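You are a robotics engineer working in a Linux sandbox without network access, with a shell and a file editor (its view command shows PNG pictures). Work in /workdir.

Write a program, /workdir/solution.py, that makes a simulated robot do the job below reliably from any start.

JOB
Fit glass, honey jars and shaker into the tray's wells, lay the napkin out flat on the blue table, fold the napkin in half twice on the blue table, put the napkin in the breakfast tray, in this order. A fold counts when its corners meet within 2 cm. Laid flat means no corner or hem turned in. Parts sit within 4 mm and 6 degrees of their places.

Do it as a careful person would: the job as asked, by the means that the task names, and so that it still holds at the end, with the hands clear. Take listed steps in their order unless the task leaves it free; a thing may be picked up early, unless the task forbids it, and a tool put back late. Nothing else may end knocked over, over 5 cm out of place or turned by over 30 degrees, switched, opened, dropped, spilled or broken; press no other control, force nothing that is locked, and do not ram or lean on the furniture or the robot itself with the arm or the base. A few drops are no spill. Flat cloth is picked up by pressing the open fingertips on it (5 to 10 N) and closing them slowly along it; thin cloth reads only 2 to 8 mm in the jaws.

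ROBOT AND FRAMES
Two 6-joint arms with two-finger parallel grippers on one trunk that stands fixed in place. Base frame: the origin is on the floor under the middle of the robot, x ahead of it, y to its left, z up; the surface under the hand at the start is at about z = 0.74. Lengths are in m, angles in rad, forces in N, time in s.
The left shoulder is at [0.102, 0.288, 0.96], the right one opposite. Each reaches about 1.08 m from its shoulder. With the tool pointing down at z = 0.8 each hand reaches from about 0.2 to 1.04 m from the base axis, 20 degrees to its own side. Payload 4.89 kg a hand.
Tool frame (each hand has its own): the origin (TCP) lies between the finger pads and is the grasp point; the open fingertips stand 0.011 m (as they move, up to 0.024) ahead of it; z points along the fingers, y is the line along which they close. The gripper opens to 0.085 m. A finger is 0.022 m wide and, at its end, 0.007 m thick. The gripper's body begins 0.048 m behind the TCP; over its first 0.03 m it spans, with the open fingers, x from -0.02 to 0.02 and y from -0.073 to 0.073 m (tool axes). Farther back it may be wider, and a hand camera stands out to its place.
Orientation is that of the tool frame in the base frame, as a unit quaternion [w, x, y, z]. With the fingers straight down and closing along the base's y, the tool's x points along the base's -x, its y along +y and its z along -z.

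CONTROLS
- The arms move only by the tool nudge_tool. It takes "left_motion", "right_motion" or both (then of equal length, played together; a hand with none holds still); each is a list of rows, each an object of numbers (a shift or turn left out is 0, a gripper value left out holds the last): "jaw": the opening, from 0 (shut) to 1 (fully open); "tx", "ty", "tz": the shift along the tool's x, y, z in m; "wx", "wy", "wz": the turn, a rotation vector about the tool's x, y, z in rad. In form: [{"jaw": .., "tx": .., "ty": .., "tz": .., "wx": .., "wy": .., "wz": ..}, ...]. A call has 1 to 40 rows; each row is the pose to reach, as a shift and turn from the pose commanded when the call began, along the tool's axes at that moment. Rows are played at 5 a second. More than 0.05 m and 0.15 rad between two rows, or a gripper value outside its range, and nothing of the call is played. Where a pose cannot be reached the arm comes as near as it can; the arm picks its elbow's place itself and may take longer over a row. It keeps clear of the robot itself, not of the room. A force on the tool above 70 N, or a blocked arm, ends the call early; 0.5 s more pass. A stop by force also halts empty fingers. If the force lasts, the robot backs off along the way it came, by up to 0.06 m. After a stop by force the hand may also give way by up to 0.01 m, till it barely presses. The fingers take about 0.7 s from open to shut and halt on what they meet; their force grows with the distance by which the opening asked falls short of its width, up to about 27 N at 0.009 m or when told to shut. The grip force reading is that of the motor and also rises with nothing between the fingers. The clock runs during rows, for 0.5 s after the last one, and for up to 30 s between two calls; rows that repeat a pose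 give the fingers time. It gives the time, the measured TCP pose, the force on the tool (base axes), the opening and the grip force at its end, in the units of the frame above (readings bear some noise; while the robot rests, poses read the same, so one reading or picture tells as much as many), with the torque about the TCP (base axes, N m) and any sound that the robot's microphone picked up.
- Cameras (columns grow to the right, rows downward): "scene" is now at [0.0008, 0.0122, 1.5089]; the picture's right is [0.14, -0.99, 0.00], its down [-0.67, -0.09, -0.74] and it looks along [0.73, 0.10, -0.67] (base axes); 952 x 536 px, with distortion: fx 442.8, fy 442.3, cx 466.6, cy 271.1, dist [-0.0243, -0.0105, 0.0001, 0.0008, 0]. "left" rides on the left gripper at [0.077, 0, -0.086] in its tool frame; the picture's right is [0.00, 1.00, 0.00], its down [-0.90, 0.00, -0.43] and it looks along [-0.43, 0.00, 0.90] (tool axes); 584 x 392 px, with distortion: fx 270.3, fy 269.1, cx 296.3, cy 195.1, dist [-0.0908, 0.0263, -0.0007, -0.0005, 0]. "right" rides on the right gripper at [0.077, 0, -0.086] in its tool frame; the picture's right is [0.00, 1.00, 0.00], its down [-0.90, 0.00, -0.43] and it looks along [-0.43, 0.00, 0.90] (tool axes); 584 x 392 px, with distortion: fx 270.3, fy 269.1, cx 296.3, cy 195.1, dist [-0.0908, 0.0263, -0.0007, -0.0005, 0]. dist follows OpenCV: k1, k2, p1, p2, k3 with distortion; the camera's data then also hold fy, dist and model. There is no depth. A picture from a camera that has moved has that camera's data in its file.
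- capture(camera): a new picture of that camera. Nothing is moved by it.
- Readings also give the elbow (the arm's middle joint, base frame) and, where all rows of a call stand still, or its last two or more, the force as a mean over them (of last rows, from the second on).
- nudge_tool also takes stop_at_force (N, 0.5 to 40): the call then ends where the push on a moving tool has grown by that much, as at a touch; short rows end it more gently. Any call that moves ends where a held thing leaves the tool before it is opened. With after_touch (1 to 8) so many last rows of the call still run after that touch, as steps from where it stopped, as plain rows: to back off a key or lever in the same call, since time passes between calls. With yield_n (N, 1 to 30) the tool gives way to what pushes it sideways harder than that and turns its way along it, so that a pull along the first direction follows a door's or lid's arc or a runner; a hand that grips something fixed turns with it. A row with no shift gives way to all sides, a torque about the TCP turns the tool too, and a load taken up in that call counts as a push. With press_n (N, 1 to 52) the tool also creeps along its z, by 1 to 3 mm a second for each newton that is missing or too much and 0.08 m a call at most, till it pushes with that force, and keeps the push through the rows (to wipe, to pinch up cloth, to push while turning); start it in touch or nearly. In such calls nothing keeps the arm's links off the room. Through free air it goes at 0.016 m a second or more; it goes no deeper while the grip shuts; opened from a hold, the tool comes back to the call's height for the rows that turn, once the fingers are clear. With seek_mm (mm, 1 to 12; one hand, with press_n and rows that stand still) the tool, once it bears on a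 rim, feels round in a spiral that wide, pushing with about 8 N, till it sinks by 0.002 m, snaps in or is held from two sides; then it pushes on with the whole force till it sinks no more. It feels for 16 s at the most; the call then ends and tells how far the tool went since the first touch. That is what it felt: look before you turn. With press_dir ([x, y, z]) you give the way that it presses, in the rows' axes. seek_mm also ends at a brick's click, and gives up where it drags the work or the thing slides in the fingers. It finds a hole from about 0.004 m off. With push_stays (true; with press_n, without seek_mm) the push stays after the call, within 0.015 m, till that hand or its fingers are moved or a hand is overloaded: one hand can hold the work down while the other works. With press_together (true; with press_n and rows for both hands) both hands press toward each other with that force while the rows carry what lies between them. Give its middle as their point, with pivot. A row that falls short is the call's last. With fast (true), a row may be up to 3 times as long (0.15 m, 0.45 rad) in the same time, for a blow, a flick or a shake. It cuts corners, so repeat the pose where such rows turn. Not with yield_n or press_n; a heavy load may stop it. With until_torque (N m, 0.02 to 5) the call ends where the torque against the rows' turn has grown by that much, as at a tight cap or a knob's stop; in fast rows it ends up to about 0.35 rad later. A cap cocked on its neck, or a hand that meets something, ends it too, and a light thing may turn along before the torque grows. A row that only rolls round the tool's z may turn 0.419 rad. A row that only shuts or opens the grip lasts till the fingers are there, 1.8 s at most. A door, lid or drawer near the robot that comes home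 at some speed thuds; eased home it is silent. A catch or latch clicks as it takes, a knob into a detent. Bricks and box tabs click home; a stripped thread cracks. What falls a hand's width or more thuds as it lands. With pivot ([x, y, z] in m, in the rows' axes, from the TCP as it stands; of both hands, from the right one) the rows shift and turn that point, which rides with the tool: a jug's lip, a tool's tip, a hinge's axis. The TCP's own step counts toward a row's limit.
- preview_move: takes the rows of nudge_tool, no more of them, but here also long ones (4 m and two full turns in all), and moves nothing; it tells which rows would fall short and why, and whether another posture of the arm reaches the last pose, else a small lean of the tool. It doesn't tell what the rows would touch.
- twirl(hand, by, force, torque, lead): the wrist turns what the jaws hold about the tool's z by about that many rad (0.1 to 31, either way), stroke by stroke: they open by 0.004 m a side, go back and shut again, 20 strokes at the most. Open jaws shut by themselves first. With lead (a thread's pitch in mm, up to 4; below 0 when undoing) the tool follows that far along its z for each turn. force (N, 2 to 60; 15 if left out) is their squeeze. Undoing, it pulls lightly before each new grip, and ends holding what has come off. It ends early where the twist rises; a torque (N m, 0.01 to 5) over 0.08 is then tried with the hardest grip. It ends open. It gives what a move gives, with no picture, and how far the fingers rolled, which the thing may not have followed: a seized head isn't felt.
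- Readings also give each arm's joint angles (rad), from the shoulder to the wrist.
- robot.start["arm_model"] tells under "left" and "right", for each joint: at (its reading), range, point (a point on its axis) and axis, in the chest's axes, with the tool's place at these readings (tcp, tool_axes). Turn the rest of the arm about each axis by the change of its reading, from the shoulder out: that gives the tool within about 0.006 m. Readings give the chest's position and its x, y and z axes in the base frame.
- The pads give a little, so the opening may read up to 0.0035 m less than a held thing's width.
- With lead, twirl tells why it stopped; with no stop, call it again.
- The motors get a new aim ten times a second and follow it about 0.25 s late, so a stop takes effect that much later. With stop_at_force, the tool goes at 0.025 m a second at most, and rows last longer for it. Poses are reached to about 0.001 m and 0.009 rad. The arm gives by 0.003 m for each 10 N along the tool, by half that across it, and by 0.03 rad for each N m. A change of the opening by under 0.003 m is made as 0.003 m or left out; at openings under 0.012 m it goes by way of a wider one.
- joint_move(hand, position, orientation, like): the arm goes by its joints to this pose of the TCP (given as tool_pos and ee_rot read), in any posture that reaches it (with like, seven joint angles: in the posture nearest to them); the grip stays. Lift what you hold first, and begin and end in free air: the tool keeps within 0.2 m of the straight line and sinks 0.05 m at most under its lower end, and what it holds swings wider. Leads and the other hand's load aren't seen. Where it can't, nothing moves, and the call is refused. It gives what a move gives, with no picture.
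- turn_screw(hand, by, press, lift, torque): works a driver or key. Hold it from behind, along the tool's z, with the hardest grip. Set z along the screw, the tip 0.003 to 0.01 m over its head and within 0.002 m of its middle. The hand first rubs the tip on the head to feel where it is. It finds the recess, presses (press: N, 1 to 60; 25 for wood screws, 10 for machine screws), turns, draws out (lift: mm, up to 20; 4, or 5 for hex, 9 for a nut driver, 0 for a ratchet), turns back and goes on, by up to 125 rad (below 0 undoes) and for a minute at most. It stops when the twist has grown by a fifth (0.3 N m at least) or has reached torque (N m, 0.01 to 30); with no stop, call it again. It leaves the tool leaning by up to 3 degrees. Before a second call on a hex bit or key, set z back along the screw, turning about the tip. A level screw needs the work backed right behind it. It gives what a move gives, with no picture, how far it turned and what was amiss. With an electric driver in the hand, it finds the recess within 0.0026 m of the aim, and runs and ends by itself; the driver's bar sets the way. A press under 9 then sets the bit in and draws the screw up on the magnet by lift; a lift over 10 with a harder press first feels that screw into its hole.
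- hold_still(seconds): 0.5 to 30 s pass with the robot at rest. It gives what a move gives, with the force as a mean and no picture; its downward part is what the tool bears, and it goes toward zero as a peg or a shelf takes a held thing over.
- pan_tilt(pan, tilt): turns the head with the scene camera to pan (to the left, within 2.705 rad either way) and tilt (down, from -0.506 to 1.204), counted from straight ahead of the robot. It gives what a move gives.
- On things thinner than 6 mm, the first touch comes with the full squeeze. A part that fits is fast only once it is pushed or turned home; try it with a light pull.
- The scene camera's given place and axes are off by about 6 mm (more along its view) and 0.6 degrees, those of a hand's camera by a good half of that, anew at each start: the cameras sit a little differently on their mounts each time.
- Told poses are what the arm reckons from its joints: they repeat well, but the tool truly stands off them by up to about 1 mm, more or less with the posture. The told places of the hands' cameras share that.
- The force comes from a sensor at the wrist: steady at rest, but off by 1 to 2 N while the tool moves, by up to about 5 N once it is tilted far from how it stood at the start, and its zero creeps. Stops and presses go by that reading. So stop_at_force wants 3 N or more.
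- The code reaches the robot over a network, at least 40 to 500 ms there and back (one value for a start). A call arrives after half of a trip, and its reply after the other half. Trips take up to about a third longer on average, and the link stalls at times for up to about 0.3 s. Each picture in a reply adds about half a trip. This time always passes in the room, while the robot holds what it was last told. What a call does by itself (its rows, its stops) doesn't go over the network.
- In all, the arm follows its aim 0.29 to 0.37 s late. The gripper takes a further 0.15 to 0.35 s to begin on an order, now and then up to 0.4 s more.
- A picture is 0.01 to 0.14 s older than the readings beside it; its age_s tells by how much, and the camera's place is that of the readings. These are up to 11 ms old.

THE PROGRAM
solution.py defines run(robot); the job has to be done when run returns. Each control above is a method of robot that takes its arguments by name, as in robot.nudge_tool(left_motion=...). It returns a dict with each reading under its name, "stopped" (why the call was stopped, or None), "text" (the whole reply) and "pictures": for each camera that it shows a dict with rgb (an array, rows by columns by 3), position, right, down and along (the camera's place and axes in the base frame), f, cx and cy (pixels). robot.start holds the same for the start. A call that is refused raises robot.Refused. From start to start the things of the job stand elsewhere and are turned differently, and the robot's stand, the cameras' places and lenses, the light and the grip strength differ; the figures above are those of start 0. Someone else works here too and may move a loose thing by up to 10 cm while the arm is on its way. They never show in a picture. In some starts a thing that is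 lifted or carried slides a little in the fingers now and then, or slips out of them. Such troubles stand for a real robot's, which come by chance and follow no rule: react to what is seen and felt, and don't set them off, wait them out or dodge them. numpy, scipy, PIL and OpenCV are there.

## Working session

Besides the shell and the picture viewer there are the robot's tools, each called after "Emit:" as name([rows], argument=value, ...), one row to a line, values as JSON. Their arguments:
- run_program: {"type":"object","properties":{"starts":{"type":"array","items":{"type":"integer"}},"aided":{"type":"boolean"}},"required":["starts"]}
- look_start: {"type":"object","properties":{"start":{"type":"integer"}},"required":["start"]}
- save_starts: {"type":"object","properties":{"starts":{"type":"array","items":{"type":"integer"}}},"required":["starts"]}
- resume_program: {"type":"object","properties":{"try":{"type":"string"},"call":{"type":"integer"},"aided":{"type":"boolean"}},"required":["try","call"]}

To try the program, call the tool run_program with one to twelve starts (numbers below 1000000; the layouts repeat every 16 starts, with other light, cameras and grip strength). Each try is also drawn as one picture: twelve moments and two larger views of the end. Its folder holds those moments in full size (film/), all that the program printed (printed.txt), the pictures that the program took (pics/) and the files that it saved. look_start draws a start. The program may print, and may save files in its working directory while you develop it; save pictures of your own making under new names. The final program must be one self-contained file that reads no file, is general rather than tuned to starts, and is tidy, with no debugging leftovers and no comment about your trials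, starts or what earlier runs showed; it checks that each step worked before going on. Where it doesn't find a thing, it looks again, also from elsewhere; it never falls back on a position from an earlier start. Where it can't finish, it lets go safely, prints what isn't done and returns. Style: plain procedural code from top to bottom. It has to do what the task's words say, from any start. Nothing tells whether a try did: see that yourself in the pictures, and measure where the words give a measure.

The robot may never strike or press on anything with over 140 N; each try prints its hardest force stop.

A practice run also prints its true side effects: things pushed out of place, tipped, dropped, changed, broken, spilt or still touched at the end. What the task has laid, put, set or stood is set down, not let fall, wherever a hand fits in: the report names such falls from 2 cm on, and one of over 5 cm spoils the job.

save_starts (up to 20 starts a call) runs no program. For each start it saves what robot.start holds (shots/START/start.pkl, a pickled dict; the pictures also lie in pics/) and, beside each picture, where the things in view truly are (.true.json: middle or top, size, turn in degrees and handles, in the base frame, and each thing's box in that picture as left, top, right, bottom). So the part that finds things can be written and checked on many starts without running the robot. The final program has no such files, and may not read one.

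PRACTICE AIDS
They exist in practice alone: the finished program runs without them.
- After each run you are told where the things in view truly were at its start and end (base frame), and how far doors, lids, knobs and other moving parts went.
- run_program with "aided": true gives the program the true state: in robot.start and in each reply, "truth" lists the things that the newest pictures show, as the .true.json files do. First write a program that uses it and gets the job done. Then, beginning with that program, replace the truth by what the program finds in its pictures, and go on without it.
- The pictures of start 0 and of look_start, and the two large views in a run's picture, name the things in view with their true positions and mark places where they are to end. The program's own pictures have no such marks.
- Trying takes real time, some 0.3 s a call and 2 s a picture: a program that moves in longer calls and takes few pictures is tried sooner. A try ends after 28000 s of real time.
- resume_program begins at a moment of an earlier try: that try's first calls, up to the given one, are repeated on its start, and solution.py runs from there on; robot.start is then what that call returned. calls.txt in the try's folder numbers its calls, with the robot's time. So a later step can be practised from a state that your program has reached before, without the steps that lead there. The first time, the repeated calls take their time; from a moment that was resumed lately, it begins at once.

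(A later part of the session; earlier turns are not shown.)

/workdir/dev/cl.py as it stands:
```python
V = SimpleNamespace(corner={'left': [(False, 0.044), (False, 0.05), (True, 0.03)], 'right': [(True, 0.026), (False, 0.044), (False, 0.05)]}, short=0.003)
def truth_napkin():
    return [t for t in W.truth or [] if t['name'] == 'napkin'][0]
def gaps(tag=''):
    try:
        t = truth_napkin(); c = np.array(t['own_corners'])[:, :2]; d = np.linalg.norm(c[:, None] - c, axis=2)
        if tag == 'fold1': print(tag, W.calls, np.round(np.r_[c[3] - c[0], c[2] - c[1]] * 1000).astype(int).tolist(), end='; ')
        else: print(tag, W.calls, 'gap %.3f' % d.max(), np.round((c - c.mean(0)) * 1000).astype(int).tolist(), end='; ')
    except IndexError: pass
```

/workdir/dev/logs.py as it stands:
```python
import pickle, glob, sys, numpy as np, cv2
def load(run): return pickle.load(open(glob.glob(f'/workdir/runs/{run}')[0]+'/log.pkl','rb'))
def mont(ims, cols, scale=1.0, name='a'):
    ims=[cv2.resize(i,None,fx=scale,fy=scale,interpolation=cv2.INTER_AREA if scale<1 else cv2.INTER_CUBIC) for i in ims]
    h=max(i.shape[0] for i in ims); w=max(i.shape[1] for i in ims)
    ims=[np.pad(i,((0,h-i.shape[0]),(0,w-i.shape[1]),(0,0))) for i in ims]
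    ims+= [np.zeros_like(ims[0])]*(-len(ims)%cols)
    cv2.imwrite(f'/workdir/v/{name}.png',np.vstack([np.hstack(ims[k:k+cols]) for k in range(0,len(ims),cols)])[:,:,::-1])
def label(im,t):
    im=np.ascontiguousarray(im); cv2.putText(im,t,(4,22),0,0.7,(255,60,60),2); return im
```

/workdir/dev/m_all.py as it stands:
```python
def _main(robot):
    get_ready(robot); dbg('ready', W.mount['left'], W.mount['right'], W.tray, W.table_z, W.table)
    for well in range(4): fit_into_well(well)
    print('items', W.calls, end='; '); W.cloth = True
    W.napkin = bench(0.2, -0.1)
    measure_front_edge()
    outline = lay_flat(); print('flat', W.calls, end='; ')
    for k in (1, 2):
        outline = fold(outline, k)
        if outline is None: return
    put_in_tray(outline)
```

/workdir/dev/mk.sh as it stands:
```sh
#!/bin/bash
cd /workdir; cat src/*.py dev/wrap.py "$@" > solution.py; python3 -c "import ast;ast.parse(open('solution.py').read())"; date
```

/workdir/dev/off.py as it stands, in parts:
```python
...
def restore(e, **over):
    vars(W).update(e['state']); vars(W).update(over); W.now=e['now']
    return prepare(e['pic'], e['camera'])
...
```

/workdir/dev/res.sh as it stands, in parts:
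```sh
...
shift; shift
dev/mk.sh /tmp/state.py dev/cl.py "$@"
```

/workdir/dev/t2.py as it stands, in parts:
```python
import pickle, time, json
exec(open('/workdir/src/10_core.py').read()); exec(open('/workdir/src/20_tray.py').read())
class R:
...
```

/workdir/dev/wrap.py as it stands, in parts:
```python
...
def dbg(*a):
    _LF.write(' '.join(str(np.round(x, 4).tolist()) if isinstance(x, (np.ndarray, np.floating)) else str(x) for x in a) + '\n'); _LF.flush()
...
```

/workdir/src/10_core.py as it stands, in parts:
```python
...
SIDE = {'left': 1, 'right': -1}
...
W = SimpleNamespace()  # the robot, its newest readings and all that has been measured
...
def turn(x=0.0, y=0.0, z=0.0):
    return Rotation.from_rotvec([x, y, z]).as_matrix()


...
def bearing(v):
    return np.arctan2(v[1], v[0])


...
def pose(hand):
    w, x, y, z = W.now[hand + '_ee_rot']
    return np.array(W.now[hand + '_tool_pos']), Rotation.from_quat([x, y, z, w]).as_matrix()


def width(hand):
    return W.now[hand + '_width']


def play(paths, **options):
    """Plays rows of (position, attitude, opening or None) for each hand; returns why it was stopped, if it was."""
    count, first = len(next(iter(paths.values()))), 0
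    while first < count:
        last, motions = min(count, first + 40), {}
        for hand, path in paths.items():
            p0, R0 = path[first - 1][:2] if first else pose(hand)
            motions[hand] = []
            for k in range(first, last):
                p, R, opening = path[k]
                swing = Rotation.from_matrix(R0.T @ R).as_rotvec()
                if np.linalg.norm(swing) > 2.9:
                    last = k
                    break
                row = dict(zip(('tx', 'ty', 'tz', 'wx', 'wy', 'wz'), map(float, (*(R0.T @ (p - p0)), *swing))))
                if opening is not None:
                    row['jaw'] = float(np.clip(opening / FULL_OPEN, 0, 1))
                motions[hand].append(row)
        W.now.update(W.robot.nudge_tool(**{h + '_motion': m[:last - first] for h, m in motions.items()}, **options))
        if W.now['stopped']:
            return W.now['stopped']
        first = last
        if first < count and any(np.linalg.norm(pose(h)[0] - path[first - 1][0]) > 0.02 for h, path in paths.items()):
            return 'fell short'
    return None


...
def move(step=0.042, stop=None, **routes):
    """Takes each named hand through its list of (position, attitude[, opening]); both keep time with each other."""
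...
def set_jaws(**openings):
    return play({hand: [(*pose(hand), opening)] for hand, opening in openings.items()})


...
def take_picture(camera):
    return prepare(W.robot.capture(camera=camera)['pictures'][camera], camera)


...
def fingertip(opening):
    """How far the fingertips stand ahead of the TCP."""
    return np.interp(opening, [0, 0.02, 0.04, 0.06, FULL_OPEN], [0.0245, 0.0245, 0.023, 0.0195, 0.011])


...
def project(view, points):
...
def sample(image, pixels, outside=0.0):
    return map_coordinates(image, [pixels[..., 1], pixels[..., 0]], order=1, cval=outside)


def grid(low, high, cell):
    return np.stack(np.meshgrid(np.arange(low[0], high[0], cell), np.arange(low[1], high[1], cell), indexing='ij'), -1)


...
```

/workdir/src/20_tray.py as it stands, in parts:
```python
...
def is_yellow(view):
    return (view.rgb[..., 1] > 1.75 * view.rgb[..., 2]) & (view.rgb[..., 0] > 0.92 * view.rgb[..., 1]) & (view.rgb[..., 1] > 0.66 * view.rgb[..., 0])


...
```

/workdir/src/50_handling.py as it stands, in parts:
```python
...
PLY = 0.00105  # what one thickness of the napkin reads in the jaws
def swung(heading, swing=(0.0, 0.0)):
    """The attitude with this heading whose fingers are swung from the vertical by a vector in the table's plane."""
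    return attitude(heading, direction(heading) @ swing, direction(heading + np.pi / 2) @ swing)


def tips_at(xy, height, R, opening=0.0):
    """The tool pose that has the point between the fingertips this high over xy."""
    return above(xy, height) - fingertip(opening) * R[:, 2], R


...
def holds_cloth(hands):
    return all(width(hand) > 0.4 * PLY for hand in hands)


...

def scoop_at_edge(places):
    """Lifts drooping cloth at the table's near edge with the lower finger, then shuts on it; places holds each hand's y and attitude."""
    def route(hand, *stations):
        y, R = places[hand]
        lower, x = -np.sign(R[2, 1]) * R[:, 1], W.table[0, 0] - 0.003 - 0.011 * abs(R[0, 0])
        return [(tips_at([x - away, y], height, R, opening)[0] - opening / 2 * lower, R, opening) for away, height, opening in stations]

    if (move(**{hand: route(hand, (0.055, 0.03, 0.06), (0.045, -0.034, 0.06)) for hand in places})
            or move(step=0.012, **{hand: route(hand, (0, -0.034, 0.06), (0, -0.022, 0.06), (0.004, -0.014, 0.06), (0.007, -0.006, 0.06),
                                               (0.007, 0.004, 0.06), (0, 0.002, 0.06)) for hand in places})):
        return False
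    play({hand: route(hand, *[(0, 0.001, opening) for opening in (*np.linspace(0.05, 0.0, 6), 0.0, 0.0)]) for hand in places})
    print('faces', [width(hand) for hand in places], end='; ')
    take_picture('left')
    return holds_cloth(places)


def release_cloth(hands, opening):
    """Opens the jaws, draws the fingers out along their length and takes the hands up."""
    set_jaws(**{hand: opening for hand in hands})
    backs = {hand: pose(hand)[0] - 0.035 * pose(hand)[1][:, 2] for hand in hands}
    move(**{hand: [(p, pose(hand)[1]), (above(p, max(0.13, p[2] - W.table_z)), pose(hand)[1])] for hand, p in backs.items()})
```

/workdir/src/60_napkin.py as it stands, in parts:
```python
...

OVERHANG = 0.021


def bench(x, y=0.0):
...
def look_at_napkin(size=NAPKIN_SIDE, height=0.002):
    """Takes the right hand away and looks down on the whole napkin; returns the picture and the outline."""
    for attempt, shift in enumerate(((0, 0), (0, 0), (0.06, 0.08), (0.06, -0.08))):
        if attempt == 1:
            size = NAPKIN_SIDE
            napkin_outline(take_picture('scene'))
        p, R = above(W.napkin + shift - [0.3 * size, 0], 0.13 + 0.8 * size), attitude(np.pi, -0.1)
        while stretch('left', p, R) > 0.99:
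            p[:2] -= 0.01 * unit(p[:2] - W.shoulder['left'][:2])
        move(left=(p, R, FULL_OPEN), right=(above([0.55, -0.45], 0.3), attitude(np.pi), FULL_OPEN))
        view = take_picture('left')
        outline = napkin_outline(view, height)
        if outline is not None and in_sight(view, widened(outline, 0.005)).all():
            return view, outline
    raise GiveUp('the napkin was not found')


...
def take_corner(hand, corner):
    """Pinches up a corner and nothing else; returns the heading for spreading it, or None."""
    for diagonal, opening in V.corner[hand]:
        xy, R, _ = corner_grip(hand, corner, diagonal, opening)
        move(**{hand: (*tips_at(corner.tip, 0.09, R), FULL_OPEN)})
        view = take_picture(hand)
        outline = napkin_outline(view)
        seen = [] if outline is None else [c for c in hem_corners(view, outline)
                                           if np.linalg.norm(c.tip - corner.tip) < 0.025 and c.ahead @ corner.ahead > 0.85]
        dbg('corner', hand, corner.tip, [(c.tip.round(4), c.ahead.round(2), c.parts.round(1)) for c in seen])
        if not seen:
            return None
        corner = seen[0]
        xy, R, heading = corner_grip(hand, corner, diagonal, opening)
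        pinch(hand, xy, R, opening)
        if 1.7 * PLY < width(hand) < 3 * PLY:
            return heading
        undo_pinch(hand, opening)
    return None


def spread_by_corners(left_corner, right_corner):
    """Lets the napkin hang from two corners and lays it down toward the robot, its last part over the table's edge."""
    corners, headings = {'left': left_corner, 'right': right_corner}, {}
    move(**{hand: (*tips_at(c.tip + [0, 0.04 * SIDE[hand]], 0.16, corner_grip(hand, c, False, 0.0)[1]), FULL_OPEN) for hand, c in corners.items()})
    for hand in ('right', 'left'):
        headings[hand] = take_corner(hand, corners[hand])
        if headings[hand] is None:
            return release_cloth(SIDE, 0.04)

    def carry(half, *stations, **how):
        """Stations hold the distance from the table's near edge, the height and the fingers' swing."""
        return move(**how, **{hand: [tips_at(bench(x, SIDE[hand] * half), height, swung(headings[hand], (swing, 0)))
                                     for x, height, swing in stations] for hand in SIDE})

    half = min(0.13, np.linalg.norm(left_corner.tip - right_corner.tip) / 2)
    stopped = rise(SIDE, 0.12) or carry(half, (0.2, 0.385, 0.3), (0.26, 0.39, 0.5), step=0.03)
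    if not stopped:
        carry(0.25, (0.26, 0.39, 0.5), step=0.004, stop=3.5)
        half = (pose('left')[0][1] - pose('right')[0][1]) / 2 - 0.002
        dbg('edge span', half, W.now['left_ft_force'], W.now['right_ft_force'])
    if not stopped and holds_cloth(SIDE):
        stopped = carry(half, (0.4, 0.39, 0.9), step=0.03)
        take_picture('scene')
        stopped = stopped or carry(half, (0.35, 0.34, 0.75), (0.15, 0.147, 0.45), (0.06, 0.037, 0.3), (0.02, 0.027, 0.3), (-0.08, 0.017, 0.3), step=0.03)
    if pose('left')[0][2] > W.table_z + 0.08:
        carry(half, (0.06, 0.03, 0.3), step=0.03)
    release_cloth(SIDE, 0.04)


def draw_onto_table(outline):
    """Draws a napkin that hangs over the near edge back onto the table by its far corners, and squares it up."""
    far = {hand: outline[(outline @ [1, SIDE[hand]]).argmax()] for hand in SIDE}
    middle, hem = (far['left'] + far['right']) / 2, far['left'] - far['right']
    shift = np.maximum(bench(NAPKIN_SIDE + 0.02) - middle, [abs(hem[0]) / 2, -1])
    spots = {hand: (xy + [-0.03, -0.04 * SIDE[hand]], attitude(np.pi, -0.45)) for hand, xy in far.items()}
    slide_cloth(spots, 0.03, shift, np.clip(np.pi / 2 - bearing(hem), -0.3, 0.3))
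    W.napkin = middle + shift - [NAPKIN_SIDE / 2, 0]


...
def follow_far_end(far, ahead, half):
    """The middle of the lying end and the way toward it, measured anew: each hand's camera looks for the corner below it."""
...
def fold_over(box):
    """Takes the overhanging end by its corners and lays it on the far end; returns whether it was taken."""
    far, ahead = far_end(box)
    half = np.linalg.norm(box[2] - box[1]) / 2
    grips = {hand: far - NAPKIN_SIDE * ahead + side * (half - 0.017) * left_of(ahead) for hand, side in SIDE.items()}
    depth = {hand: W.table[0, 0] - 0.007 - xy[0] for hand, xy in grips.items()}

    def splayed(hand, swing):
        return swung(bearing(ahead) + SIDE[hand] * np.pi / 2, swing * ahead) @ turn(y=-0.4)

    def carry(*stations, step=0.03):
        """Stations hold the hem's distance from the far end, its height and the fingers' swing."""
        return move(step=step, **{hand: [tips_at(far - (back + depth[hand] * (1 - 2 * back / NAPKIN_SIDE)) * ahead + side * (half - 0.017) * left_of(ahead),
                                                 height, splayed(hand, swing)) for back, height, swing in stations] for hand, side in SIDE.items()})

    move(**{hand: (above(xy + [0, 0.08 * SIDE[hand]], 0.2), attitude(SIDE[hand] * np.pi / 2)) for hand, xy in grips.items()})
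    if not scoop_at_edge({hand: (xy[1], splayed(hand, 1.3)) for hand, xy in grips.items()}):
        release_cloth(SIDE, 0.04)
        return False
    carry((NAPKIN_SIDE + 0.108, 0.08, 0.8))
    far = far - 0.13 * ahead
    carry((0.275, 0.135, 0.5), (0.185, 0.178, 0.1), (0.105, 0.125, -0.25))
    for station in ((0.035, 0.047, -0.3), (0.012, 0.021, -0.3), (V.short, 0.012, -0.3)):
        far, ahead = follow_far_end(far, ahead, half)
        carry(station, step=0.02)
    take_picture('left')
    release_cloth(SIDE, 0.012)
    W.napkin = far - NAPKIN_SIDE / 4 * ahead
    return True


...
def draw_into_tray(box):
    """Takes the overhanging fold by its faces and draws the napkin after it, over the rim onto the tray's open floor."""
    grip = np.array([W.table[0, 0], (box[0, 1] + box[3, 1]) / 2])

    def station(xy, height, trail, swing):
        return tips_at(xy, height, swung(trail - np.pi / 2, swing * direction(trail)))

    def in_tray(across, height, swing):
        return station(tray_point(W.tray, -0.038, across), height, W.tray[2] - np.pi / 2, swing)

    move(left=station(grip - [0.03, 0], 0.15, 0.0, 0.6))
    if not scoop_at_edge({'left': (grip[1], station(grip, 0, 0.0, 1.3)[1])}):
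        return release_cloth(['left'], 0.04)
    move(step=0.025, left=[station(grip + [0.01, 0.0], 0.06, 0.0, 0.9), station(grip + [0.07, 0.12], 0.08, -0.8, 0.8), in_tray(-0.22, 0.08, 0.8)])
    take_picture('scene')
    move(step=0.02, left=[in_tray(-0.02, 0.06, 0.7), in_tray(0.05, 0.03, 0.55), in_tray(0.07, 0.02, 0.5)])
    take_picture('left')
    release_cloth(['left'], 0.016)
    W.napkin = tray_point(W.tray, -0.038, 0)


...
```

```bash
cd /workdir; sed -n '/^\[160\]/,/^\[175\]/p' runs/037_start5/dev.txt | grep nudge | sed -E 's/, /,/g; s/0\././g' | cut -c1-170;  sed -n '/^\[186\]/,/^\[190\]/p' runs/037_start5/dev.txt | grep nudge | sed -E 's/, /,/g; s/0\././g' | cut -c1-170; cd dev; python3 - <<'P'
from logs import *
import pickle
S=pickle.load(open('/workdir/shots/0/start.pkl','rb')); print(S['arm_model']['left'])
P
```

```text
[160] nudge 8 scoop_at_edge t 238.7  l [.5748,.1725,.7531] w .0015 r [.5753,-.1742,.7525] w .0015  SHORT left  row 6 (row 6: joint 4 at its end (1 is at the shoulder); sh
[162] nudge 5 carry t 24.5  l [.4769,.1729,.8359] w .0015 r [.4764,-.1732,.8353] w .0015 
[163] nudge 12 carry t 243.7  l [.7196,.1733,.8874] w .0015 r [.7196,-.1737,.8879] w .0015 
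[166] nudge 6 carry t 245.9  l [.7881,.1694,.8082] w .0015 r [.7801,-.1785,.8075] w .0015 
[169] nudge 2 carry t 247.4  l [.8106,.1681,.7827] w .0015 r [.8013,-.1789,.7829] w .0015 
[172] nudge 1 carry t 248.7  l [.8181,.1672,.7733] w .0015 r [.8102,-.1804,.7743] w .0015 
[174] nudge 1 set_jaws t 25.2  l [.8183,.1672,.7734] w .0116 r [.8101,-.1803,.7731] w .0116 
[175] nudge 3 release_cloth t 251.6  l [.8286,.181,.8701] w .0116 r [.8188,-.1947,.8706] w .0116 
[186] nudge 8 scoop_at_edge t 28.7  l [.5719,.0804,.7484] w .002 r [.5723,-.0866,.7491] w .002 
[188] nudge 5 carry t 282.6  l [.482,.0803,.8347] w .002 r [.4818,-.0886,.8344] w .002 
[189] nudge 11 carry t 286.4  l [.7069,.0805,.8882] w .002 r [.7082,-.0859,.8873] w .002 
{'at': [-0.30561, -0.01309, 0.0, 1.91515, 1.90136, 1.57149, -0.30753], 'range': [[-2.96706, 2.96706], [-1.65806, 1.95477], [0.0, 0.0], [0.03491, 2.86234], [-1.15192, 4.76475], [-2.96706, 2.96706], [-3.05433, 3.05433]], 'point': [[0.06, 0.42, 0.0], [0.1015, 0.2884, 0.0], [0.1015, 0.2884, 0.0], [0.0568, 0.4117, 0.425], [0.4103, 0.5232, 0.2974], [0.4485, 0.4021, 0.2974], [0.5438, 0.4322, 0.1974]], 'axis': [[0.0, 0.0, -1.0], [-0.3009, 0.9537, 0.0], [0.0, 0.0, 0.0], [-0.3009, 0.9537, 0.0], [0.3009, -0.9537, 0.0], [0.9537, 0.3009, -0.0008], [0.001, -0.0004, 1.0]], 'slides': [False, False, False, False, False, False, False], 'tcp': [0.5436, 0.4323, 0.0553], 'tool_axes': [[-1.0, 0.0019, 0.001], [0.0019, 1.0, 0.0004], [-0.001, 0.0004, -1.0]]}
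```

```bash
cd /workdir/dev; cat > ik.py <<'P'
import pickle, numpy as np
from scipy.spatial.transform import Rotation as _R
from scipy.optimize import least_squares as _ls
_S=pickle.load(open('/workdir/shots/0/start.pkl','rb')); _A=_S['arm_model']; _C=np.array(_S['chest position'])
def fk(h,q):
    m=_A[h]; p=np.array(m['tcp']); R=np.array(m['tool_axes']).T
    for k in range(6,-1,-1):
        ax=np.array(m['axis'][k])
        if not ax.any(): continue
        T=_R.from_rotvec(ax*(q[k]-m['at'][k])).as_matrix(); p=m['point'][k]+T@(p-m['point'][k]); R=T@R
    return p+_C,R
def ik(h,p,R,q0):
    def f(q):
        a,B=fk(h,q); return np.r_[a-p,0.3*_R.from_matrix(B.T@R).as_rotvec(),1e-4*(q-q0)]
    r=_ls(f,np.array(q0,float)); return r.x
P
cat > t9.py <<'P'
from off import *
from ik import *
L=load('037_start4'); e=L[56]; restore(e); q0=np.array(e['now']['left_joint angles'])
print(fk('left',q0)[0],pose('left')[0])
def splayed(hand, swing, sp): return swung(SIDE[hand]*np.pi/2, swing*np.array([1.,0])) @ turn(y=-sp)
for sw in (1.3,1.2):
  for y,sp in ((0.169,0.4),(0.169,0.2),(0.169,0),(0.19,0),(0.076,0.4),(0.096,0.4)):
    R=splayed('left',sw,sp); lower=-np.sign(R[2,1])*R[:,1]; x=0.6-0.003-0.011*abs(R[0,0])
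    print(sw,y,sp,[float(round(4.765-ik('left',tips_at([x-a,y],h,R,o)[0]-o/2*lower,R,q0)[4],3)) for a,h,o in ((0.055,0.03,0.06),(0.045,0.0,0.06),(0.045,-0.034,0.06),(0,-0.034,0.06),(0.007,0.004,0.06),(0,0.001,0.0))])
for y,sp in ((0.169,0.4),(0.169,0),(0.076,0.4)):
  print([float(round(4.765-ik('left',*tips_at([x,y],h,splayed('left',s,sp)),q0)[4],3)) for x,h,s in ((0.55,0.04,1.05),(0.49,0.08,0.8),(0.55,0.135,0.5))])
P
python3 t9.py
```

```text
[0.57484826 0.17388026 0.75226686] [0.5742 0.1735 0.7519]
1.3 0.169 0.4 [-0.089, -0.095, -0.126, 0.009, 0.027, -0.024]
1.3 0.169 0.2 [-0.015, -0.028, -0.062, 0.055, 0.078, 0.027]
1.3 0.169 0 [0.122, 0.102, 0.066, 0.162, 0.188, 0.141]
1.3 0.19 0 [0.067, 0.049, 0.014, 0.118, 0.143, 0.095]
1.3 0.076 0.4 [0.095, 0.078, 0.044, 0.147, 0.17, 0.122]
1.3 0.096 0.4 [0.052, 0.038, 0.004, 0.113, 0.136, 0.086]
1.2 0.169 0.4 [0.053, 0.038, -0.003, 0.134, 0.161, 0.096]
1.2 0.169 0.2 [0.128, 0.105, 0.061, 0.181, 0.213, 0.149]
1.2 0.169 0 [0.269, 0.24, 0.195, 0.292, 0.327, 0.269]
1.2 0.19 0 [0.214, 0.187, 0.142, 0.248, 0.282, 0.222]
1.2 0.076 0.4 [0.224, 0.201, 0.159, 0.264, 0.294, 0.235]
1.2 0.096 0.4 [0.184, 0.162, 0.12, 0.231, 0.261, 0.201]
[0.24, 0.672, 1.658]
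[0.46, 0.953, 1.793]
[0.392, 0.787, 1.615]
```

```bash
cd /workdir; python3 - <<'P'
s=open('src/10_core.py').read()
s=s.replace('''        if first < count and any(np.linalg.norm(pose(h)[0] - path[first - 1][0]) > 0.02 for h, path in paths.items()):
            return 'fell short\'''','''        if 'press_n' not in options and any(np.linalg.norm(pose(h)[0] - path[first - 1][0]) > 0.012 for h, path in paths.items()):
            return 'fell short\'''')
open('src/10_core.py','w').write(s)

s=open('src/50_handling.py').read()
s=s.replace("return all(width(hand) > 0.4 * PLY for hand in hands)","return all(0.0006 < width(hand) < 0.009 for hand in hands)")
s=s.replace('''def scoop_at_edge(places):''','''def bite_line(R):
    """How far ahead the middle of the fingertips is when they stand just clear of the table's near edge."""
    return W.table[0, 0] - 0.003 - 0.011 * abs(R[0, 0])


def scoop_at_edge(places):''')
s=s.replace("lower, x = -np.sign(R[2, 1]) * R[:, 1], W.table[0, 0] - 0.003 - 0.011 * abs(R[0, 0])","lower, x = -np.sign(R[2, 1]) * R[:, 1], bite_line(R)")
s=s.replace('''(*np.linspace(0.05, 0.0, 6), 0.0, 0.0)]) for hand in places})
''','''(*np.linspace(0.05, 0.0, 6), 0.0, 0.0)]) for hand in places})
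    if not holds_cloth(places):
        set_jaws(**{hand: 0.0 for hand in places})
''').replace("    take_picture('left')\n    return holds","    return holds")
open('src/50_handling.py','w').write(s)

s=open('src/60_napkin.py').read()
s=s.replace('''    depth = {hand: W.table[0, 0] - 0.007 - xy[0] for hand, xy in grips.items()}

    def splayed(hand, swing):
        return swung(bearing(ahead) + SIDE[hand] * np.pi / 2, swing * ahead) @ turn(y=-0.4)
''','''
    def splayed(hand, swing):
        """The attitude that keeps the two wrists well apart."""
        return swung(bearing(ahead) + SIDE[hand] * np.pi / 2, swing * ahead) @ turn(y=-np.clip(4.3 * (0.186 - half), 0.0, 0.4))

    depth = {hand: bite_line(splayed(hand, SCOOP_SWING)) - xy[0] for hand, xy in grips.items()}
''').replace("splayed(hand, 1.3)","splayed(hand, SCOOP_SWING)").replace("station(grip, 0, 0.0, 1.3)","station(grip, 0, 0.0, SCOOP_SWING)").replace("OVERHANG = 0.021\n","OVERHANG = 0.021\nSCOOP_SWING = 1.27\n")
s=s.replace("if 1.7 * PLY < width(hand) < 3 * PLY:","if 1.1 * PLY < width(hand) < 3 * PLY:")
s=s.replace('''def spread_by_corners(''','''def hangs_open():
    """Whether the napkin hangs at its full length below both hands."""
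    view, tips = take_picture('scene'), np.mean([p + fingertip(0) * R[:, 2] for p, R in map(pose, SIDE)], 0)
    low_band = tips + np.insert(grid((-0.11, -0.24), (0.111, -0.19), 0.02), 0, 0.0, -1)
    share = sample(is_yellow(view).astype(float), project(view, low_band)).mean()
    dbg('edge hang', share)
    return share > 0.9


def spread_by_corners(''')
a=s.index("    if not stopped and holds_cloth(SIDE):"); b=s.index("def draw_onto_table")
s=s[:a]+'''    stopped = stopped or not holds_cloth(SIDE) or carry(half, (0.4, 0.39, 0.9), step=0.03)
    whole = not stopped and hangs_open()
    if not stopped:
        stopped = carry(half, (0.35, 0.34, 0.75), (0.15, 0.147, 0.45), (0.06, 0.037, 0.3), step=0.03)
    if whole and not stopped:
        carry(half, (0.02, 0.027, 0.3), (-0.08, 0.017, 0.3), step=0.03)
    else:
        carry(half, (0.06, 0.015, 0.3), step=0.03)
    release_cloth(SIDE, 0.04)


'''+s[b:]
s=s.replace("(V.short, 0.012, -0.3)):\n        far, ahead = follow_far_end(far, ahead, half)\n        carry(station, step=0.02)\n    take_picture('left')\n","(0.003, 0.012, -0.3)):\n        far, ahead = follow_far_end(far, ahead, half)\n        carry(station, step=0.02)\n")
s=s.replace("    take_picture('scene')\n    move(step=0.02, left=[in_tray(-0.02","    move(step=0.02, left=[in_tray(-0.02").replace("in_tray(0.07, 0.02, 0.5)])\n    take_picture('left')\n","in_tray(0.07, 0.02, 0.5)])\n")
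open('src/60_napkin.py','w').write(s)
s=open('dev/cl.py').read()
s=s.replace("'left': [(False, 0.044), (False, 0.05), (True, 0.03)], 'right': [(True, 0.026), (False, 0.044), (False, 0.05)]","'left': [(True, 0.026), (True, 0.03), (False, 0.044)], 'right': [(True, 0.026), (True, 0.03), (False, 0.044)]")
open('dev/cl.py','w').write(s)
P
dev/mk.sh dev/cl.py dev/m_all.py
```

```text
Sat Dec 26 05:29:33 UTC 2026
```

Emit:
run_program(starts=[2,6,7,8,9,18], aided=true)

```text
start 2: the program ran to its end; ended at 117 s after 91 calls; force stops 0; side effects: none; picture: runs/038_start2/film.png
truly, at the start (base frame, m): breakfast tray middle [0.929, 0.425, 0.755], turned -178.0 degrees; juice glass middle [0.927, 0.227, 0.783], turned -107.0 degrees; honey jar middle [0.836, 0.25, 0.77], turned -87.0 degrees; honey jar middle [0.882, 0.143, 0.77], turned -139.0 degrees; salt shaker middle [0.767, 0.15, 0.773], turned -91.0 degrees; napkin middle [0.823, -0.12, 0.759], its own corners [[0.855, -0.084, 0.74], [0.915, -0.179, 0.743], [0.846, -0.227, 0.741], [0.706, -0.003, 0.742]], 25% lying open; blue table top [0.89, 0.1, 0.74], turned 0.0 degrees; breakfast tray top [0.891, 0.424, 0.746], turned -178.0 degrees
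truly, at the end (base frame, m): breakfast tray middle [0.985, 0.431, 0.755], turned -178.0 degrees; juice glass middle [1.109, 0.35, 0.789], turned -102.0 degrees; honey jar middle [1.107, 0.417, 0.776], turned -86.0 degrees; honey jar middle [1.104, 0.479, 0.776], turned -121.0 degrees; salt shaker middle [0.767, 0.15, 0.773], turned -91.0 degrees; napkin middle [0.823, -0.12, 0.759], its own corners [[0.855, -0.084, 0.74], [0.915, -0.179, 0.743], [0.846, -0.227, 0.741], [0.706, -0.003, 0.742]], 25% lying open; blue table top [0.89, 0.1, 0.74], turned 0.0 degrees; breakfast tray top [0.947, 0.43, 0.746], turned -178.0 degrees
truly, parts that move: back right burner knob turns from 0 (shut) to 180 (open) degrees: 0 at the start, 0 to 0 on the way, 0 at the end
GIVEUP the shaker or its well is out of reach

start 6: the program ran to its end; ended at 333 s after 209 calls; force stops 0; side effects: none; picture: runs/038_start6/film.png
truly, at the start (base frame, m): breakfast tray middle [0.851, 0.406, 0.755], turned -176.0 degrees; juice glass middle [0.912, 0.211, 0.783], turned -95.0 degrees; honey jar middle [0.79, 0.209, 0.77], turned -72.0 degrees; honey jar middle [0.87, 0.121, 0.77], turned -130.0 degrees; salt shaker middle [0.778, 0.119, 0.773], turned -74.0 degrees; napkin middle [0.823, -0.12, 0.759], its own corners [[0.855, -0.084, 0.74], [0.915, -0.179, 0.743], [0.846, -0.227, 0.741], [0.706, -0.003, 0.742]], 25% lying open; blue table top [0.89, 0.1, 0.74], turned 0.0 degrees; breakfast tray top [0.813, 0.404, 0.746], turned -176.0 degrees; back right burner knob middle [0.522, 0.836, 0.869], turned to 0.0 degrees (shut 0.0, open 180.0)
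truly, at the end (base frame, m): breakfast tray middle [0.851, 0.406, 0.755], turned -176.0 degrees; juice glass middle [0.978, 0.327, 0.789], turned -89.0 degrees; honey jar middle [0.973, 0.394, 0.776], turned -112.0 degrees; honey jar middle [0.968, 0.457, 0.776], turned -50.0 degrees; salt shaker middle [0.964, 0.513, 0.779], turned 18.0 degrees; napkin middle [0.812, 0.403, 0.749], its own corners [[0.73, 0.304, 0.747], [0.723, 0.312, 0.749], [0.728, 0.306, 0.749], [0.735, 0.305, 0.748]], 26% lying open; blue table top [0.89, 0.1, 0.74], turned 0.0 degrees; breakfast tray top [0.813, 0.404, 0.746], turned -176.0 degrees
truly, parts that move: back right burner knob turns from 0 (shut) to 180 (open) degrees: 0 at the start, 0 to 0 on the way, 0 at the end
items 105; flat 146; faces [0.0014, 0.0014]; fold1 170 [-4, 0, -4, -5]; faces [0.0029, 0.0022]; fold2 194 gap 0.014 [[2, 2], [-6, -7], [2, -1], [1, 6]]; faces [0.0029]; tray 209 gap 0.014 [[1, -3], [-6, 5], [-1, -1], [6, -2]]; False

start 7: the program ran to its end; ended at 344 s after 194 calls; force stops 0; side effects: none; picture: runs/038_start7/film.png
truly, at the start (base frame, m): breakfast tray middle [0.826, 0.418, 0.755], turned 177.0 degrees; juice glass middle [0.902, 0.219, 0.783], turned -95.0 degrees; honey jar middle [0.783, 0.238, 0.77], turned -75.0 degrees; honey jar middle [0.894, 0.091, 0.77], turned -116.0 degrees; salt shaker middle [0.773, 0.12, 0.773], turned -110.0 degrees; napkin middle [0.823, -0.12, 0.759], its own corners [[0.855, -0.084, 0.74], [0.915, -0.179, 0.743], [0.846, -0.227, 0.741], [0.706, -0.003, 0.742]], 25% lying open; blue table top [0.89, 0.1, 0.74], turned 0.0 degrees; breakfast tray top [0.788, 0.419, 0.746], turned 177.0 degrees
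truly, at the end (base frame, m): breakfast tray middle [0.826, 0.418, 0.755], turned 177.0 degrees; juice glass middle [0.942, 0.325, 0.789], turned -89.0 degrees; honey jar middle [0.946, 0.392, 0.776], turned -130.0 degrees; honey jar middle [0.948, 0.453, 0.776], turned -145.0 degrees; salt shaker middle [0.951, 0.509, 0.779], turned -24.0 degrees; napkin middle [0.8, -0.028, 0.745], its own corners [[0.954, 0.161, 0.741], [0.938, -0.205, 0.741], [0.644, -0.186, 0.741], [0.735, 0.128, 0.753]], 63% lying open; blue table top [0.89, 0.1, 0.74], turned 0.0 degrees; breakfast tray top [0.788, 0.419, 0.746], turned 177.0 degrees
truly, parts that move: back right burner knob turns from 0 (shut) to 180 (open) degrees: 0 at the start, 0 to 0 on the way, 0 at the end
items 105; GIVEUP the napkin is not laid flat

start 8: the program ran to its end; ended at 469 s after 252 calls; force stops 0; side effects: none; picture: runs/038_start8/film.png
truly, at the start (base frame, m): breakfast tray middle [0.808, 0.419, 0.755], turned 178.0 degrees; juice glass middle [0.947, 0.23, 0.783], turned -97.0 degrees; honey jar middle [0.844, 0.241, 0.77], turned -93.0 degrees; honey jar middle [0.903, 0.112, 0.77], turned -89.0 degrees; salt shaker middle [0.794, 0.163, 0.773], turned -108.0 degrees; napkin middle [0.823, -0.12, 0.759], its own corners [[0.855, -0.084, 0.74], [0.915, -0.179, 0.743], [0.846, -0.227, 0.741], [0.706, -0.003, 0.742]], 25% lying open; blue table top [0.89, 0.1, 0.74], turned 0.0 degrees; breakfast tray top [0.77, 0.42, 0.746], turned 178.0 degrees
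truly, at the end (base frame, m): breakfast tray middle [0.812, 0.424, 0.755], turned 177.0 degrees; juice glass middle [0.929, 0.332, 0.789], turned -148.0 degrees; honey jar middle [0.933, 0.4, 0.776], turned -142.0 degrees; honey jar middle [0.934, 0.461, 0.776], turned -16.0 degrees; salt shaker middle [0.938, 0.514, 0.779], turned -28.0 degrees; napkin middle [0.772, 0.425, 0.748], its own corners [[0.68, 0.339, 0.747], [0.679, 0.34, 0.749], [0.677, 0.337, 0.747], [0.682, 0.338, 0.747]], 26% lying open; blue table top [0.89, 0.1, 0.74], turned 0.0 degrees; breakfast tray top [0.774, 0.426, 0.746], turned 177.0 degrees
truly, parts that move: back right burner knob turns from 0 (shut) to 180 (open) degrees: 0 at the start, 0 to 0 on the way, 0 at the end
items 148; flat 189; faces [0.0017, 0.0017]; fold1 213 [-4, 4, 5, -4]; faces [0.002, 0.0024]; fold2 237 gap 0.005 [[-2, 0], [-2, 0], [3, -2], [1, 3]]; faces [0.0037]; tray 252 gap 0.005 [[1, 1], [0, 2], [-2, -2], [3, -1]]; True

start 9: the program ran to its end; ended at 385 s after 244 calls; force stops 0; side effects: none; picture: runs/038_start9/film.png
truly, at the start (base frame, m): breakfast tray middle [0.835, 0.414, 0.755], turned 178.0 degrees; juice glass middle [0.907, 0.229, 0.783], turned -87.0 degrees; honey jar middle [0.769, 0.229, 0.77], turned -97.0 degrees; honey jar middle [0.925, 0.145, 0.77], turned -122.0 degrees; salt shaker middle [0.882, 0.056, 0.773], turned -97.0 degrees; napkin middle [0.823, -0.12, 0.759], its own corners [[0.855, -0.084, 0.74], [0.915, -0.179, 0.743], [0.846, -0.227, 0.741], [0.706, -0.003, 0.742]], 25% lying open; blue table top [0.89, 0.1, 0.74], turned 0.0 degrees; breakfast tray top [0.797, 0.415, 0.746], turned 178.0 degrees
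truly, at the end (base frame, m): breakfast tray middle [0.835, 0.414, 0.755], turned 178.0 degrees; juice glass middle [0.953, 0.323, 0.789], turned -82.0 degrees; honey jar middle [0.956, 0.391, 0.776], turned 159.0 degrees; honey jar middle [0.957, 0.452, 0.776], turned -54.0 degrees; salt shaker middle [0.958, 0.508, 0.779], turned -10.0 degrees; napkin middle [0.795, 0.42, 0.748], its own corners [[0.705, 0.334, 0.747], [0.704, 0.334, 0.75], [0.701, 0.33, 0.748], [0.702, 0.335, 0.747]], 26% lying open; blue table top [0.89, 0.1, 0.74], turned 0.0 degrees; breakfast tray top [0.797, 0.415, 0.746], turned 178.0 degrees
truly, parts that move: back right burner knob turns from 0 (shut) to 180 (open) degrees: 0 at the start, 0 to 0 on the way, 0 at the end
items 140; flat 181; faces [0.0016, 0.0016]; fold1 205 [2, 2, 4, -3]; faces [0.0019, 0.0019]; fold2 229 gap 0.008 [[-3, 1], [0, 1], [5, -1], [-2, -1]]; faces [0.0032]; tray 244 gap 0.006 [[2, 1], [1, 1], [-2, -3], [-1, 2]]; True

start 18: the program ran to its end; ended at 392 s after 218 calls; force stops 0; side effects: none; picture: runs/038_start18/film.png
truly, at the start (base frame, m): breakfast tray middle [0.929, 0.425, 0.755], turned -178.0 degrees; juice glass middle [0.927, 0.227, 0.783], turned -107.0 degrees; honey jar middle [0.836, 0.25, 0.77], turned -87.0 degrees; honey jar middle [0.882, 0.143, 0.77], turned -139.0 degrees; salt shaker middle [0.767, 0.15, 0.773], turned -91.0 degrees; napkin middle [0.823, -0.12, 0.759], its own corners [[0.855, -0.084, 0.74], [0.915, -0.179, 0.743], [0.846, -0.227, 0.741], [0.706, -0.003, 0.742]], 25% lying open; blue table top [0.89, 0.1, 0.74], turned 0.0 degrees; breakfast tray top [0.891, 0.424, 0.746], turned -178.0 degrees
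truly, at the end (base frame, m): breakfast tray middle [0.929, 0.432, 0.755], turned -179.0 degrees; juice glass middle [1.052, 0.348, 0.789], turned -102.0 degrees; honey jar middle [1.05, 0.417, 0.776], turned -121.0 degrees; honey jar middle [1.049, 0.478, 0.776], turned -116.0 degrees; salt shaker middle [1.048, 0.533, 0.779], turned -67.0 degrees; napkin middle [0.702, -0.035, 0.745], its own corners [[0.665, 0.222, 0.753], [0.852, -0.042, 0.741], [0.66, -0.272, 0.745], [0.831, -0.015, 0.741]], 41% lying open; blue table top [0.89, 0.1, 0.74], turned 0.0 degrees; breakfast tray top [0.891, 0.432, 0.746], turned -179.0 degrees
truly, parts that move: back right burner knob turns from 0 (shut) to 180 (open) degrees: 0 at the start, 0 to 0 on the way, 0 at the end
items 109; GIVEUP no corners
```

```bash
cd /workdir; cat > dev/q.sh <<'P'
#!/bin/bash
# q.sh run : the spreading part in short
cd /workdir; sed -n '/^edge table/,/^edge \[/p' runs/$1/dev.txt | grep -E "press t|^corner|shape|^edge [sh]|stopped|SHORT|PIC.*(look_at|hangs)" | sed -E 's/, /,/g; s/0\././g; s/\{.press_n[^}]*\}//; s/array//g; s/nudge //; s/ t [0-9.]+ / /; s/ ([lr]) \[\.[0-9,.-]*\] w/ \1/g; s/napkin open//; s/corners//; s/<[a-z_<]*//; s/^shape \[[^]]*\]/shape/; s/\{.stop_at.*/ST/' | cut -c1-125 | grep -v " ST$" | head -${2:-40}
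P
chmod +x dev/q.sh; for s in 6 7 18; do echo == $s; dev/q.sh 038_start$s 26; done; grep -E "PIC" runs/038_start2/dev.txt | awk '{print $1,$5,$7,$8}' | uniq -f2 | head
```

```text
== 6
[109] PIC 44 left look_at_napkin  .25 top .797  [[.855,-.084,.74],[.915,-.179,.743],[.846,-.227,.741],[.706,-.003,.742]]
shape [-.1254,-.167,-.0973,-.297] mis .0269
corner right [.841,-.2227] [(([ .8446,-.2253]),([.41,.91]),([.4,.5,.2,.6]))]
[114] 10 press  r .0022 
corner left [.7046,-.0028] [(([ .7061,-.0038]),([-.43,-.9 ]),([.1,.6,.2,.4]))]
[118] 10 press  l .0 
[119] 3 press  l .0259 
corner left [.7061,-.0038] [(([7.047e-01,6.000e-04]),([-.44,-.9 ]),([.2,.3,.2,.3]))]
[124] 11 press  l .0 
[125] 3 press  l .0299 
corner left [.7047,.0006] [(([.7044,.0019]),([-.45,-.89]),([.3,.5,.1,.3]))]
[130] 15 press  l .0022 
edge span .1547 [.1,-1.0,-.5] [.2,1.1,.5]
[135] PIC 49 scene hangs_open  .1 top 1.156 corners [[.991,.193,.834],[1.046,-.154,.825],[.993,-.17,1.118],[.999,.167,1.113]]
edge hang 1.0
[141] PIC 50 left look_at_napkin  .72 top .746  [[.863,.198,.741],[.856,-.173,.741],[.595,-.168,.626],[.603,.193,.633]]
[143] 17 press  l .0299 r .0302 
[146] PIC 51 left look_at_napkin  .98 top .746  [[.992,.185,.741],[.993,-.185,.741],[.616,-.188,.741],[.618,.183,.741]]
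shape [-.0021,-.007,.002,.0009] mis .0032
== 7
[109] PIC 44 left look_at_napkin  .25 top .797  [[.855,-.084,.74],[.915,-.179,.743],[.846,-.227,.741],[.706,-.003,.742]]
shape [-.1251,-.1678,-.0972,-.2971] mis .0273
corner right [.8437,-.2225] [(([ .8458,-.2266]),([.41,.91]),([.3,.4,.5,.5]))]
[114] 10 press  r .0052 
[115] 3 press  r .0261 
corner right [.8458,-.2266] [(([ .8495,-.2326]),([.26,.96]),([1.7,1.4,.9,.7]))]
[120] 11 press  r .0035 
[121] 3 press  r .0296 
corner right [.8495,-.2326] [(([ .8526,-.2327]),([.2 ,.98]),([1.8,1.3,1.1,.8]))]
[126] 15 press  r .0023 
corner left [.7075,-.003] [(([ .7064,-.0017]),([-.46,-.89]),([.1,.7,.1,.4]))]
[130] 10 press  l .0 
[131] 3 press  l .0255 
corner left [.7064,-.0017] [(([ .6978,-.0031]),([-.36,-.93]),([.5,.1,1. ,.3]))]
[136] 11 press  l .0012 
edge span .1591 [-.3,-2.5,.5] [1.1,1.8,-.2]
[141] PIC 50 scene hangs_open  .08 top 1.15 corners [[.991,.159,.8],[1.038,-.19,.819],[.996,-.17,1.109],[1.002,.15,1.099]]
edge hang 1.0
[142] 18 carry  l .0 r .0023 stopped in row 15 (left hand): the held thing left the tool; the commanded pose is now the measu
[147] PIC 51 left look_at_napkin  .63 top .771  [[.954,.161,.741],[.938,-.205,.741],[.644,-.186,.741],[.735,.128,.753]]
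shape [-.1069,-.0051,-.1763,-.0007] mis .0309
corner right [.7453,.1562] []
[154] PIC 53 left look_at_napkin  .63 top .771  [[.954,.161,.741],[.938,-.205,.741],[.644,-.186,.741],[.735,.128,.753]]
shape [-.1065,-.0051,-.1765,-.0001] mis .0313
corner right [.7454,.1567] []
[161] PIC 55 left look_at_napkin  .63 top .771  [[.954,.161,.741],[.938,-.205,.741],[.644,-.186,.741],[.735,.128,.753]]
== 18
[114] PIC 47 left look_at_napkin  .25 top .797  [[.855,-.084,.74],[.915,-.179,.743],[.846,-.227,.741],[.706,-.003,.742]]
shape [-.1255,-.1674,-.0976,-.2975] mis .0276
corner right [.8441,-.2213] [(([ .8458,-.2262]),([.42,.91]),([.3,.3,.4,.6]))]
[119] 10 press  r .0017 
corner left [.707,-.0034] [(([ .7076,-.0021]),([-.45,-.89]),([.1,.6,.2,.5]))]
[123] 10 press  l .0014 
edge span .2484 [-.5,.8,-.5] [.4,-1.0,-.8]
[131] PIC 50 left look_at_napkin  .29 top .789  [[.838,-.148,.741],[.925,-.256,.751],[.646,-.27,.759],[.807,-.25,.741]]
shape [-.1228,-.1625,-.0151,-.2345] mis .0508
corner right [.6266,-.2334] [(([ .6277,-.2294]),([ .34,-.94]),([.6,.2,1. ,.5]))]
[136] 10 press  r .0085 
[137] 3 press  r .0265 
corner right [.6277,-.2294] [(([ .6281,-.2229]),([ .15,-.99]),([1.7,.7,1. ,3.3]))]
[142] 11 press  r .0085 
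[143] 3 press  r .0299 
corner right [.6281,-.2229] [(([ .6292,-.2165]),([ .19,-.98]),([.1,.8,1.5,4.6]))]
[148] 15 press  r .0044 
[149] 3 press  r .0439 
[154] PIC 54 left look_at_napkin  .3 top .776  [[.839,-.148,.741],[.91,-.262,.755],[.666,-.294,.756],[.804,-.249,.741]]
shape [-.1205,-.1557,-.0263,-.2527] mis .0401
corner right [.6215,-.2301] [(([ .6219,-.2261]),([ .53,-.85]),([1.6,.8,1. ,2.8]))]
[159] 10 press  r .002 
corner left [.854,-.1208] [(([ .8527,-.1199]),([-.52,-.85]),([.2,.9,.4,.7]))]
[163] 10 press  l .0 
[164] 3 press  l .0269 
corner left [.8527,-.1199] [(([ .857 ,-.1189]),([-.52,-.86]),([.4,.6,.2,.4]))]
[2] balance_colours<get_ready [0.929, 0.425]
[16] calibrate_on_tray<get_ready [0.985, 0.431]
```

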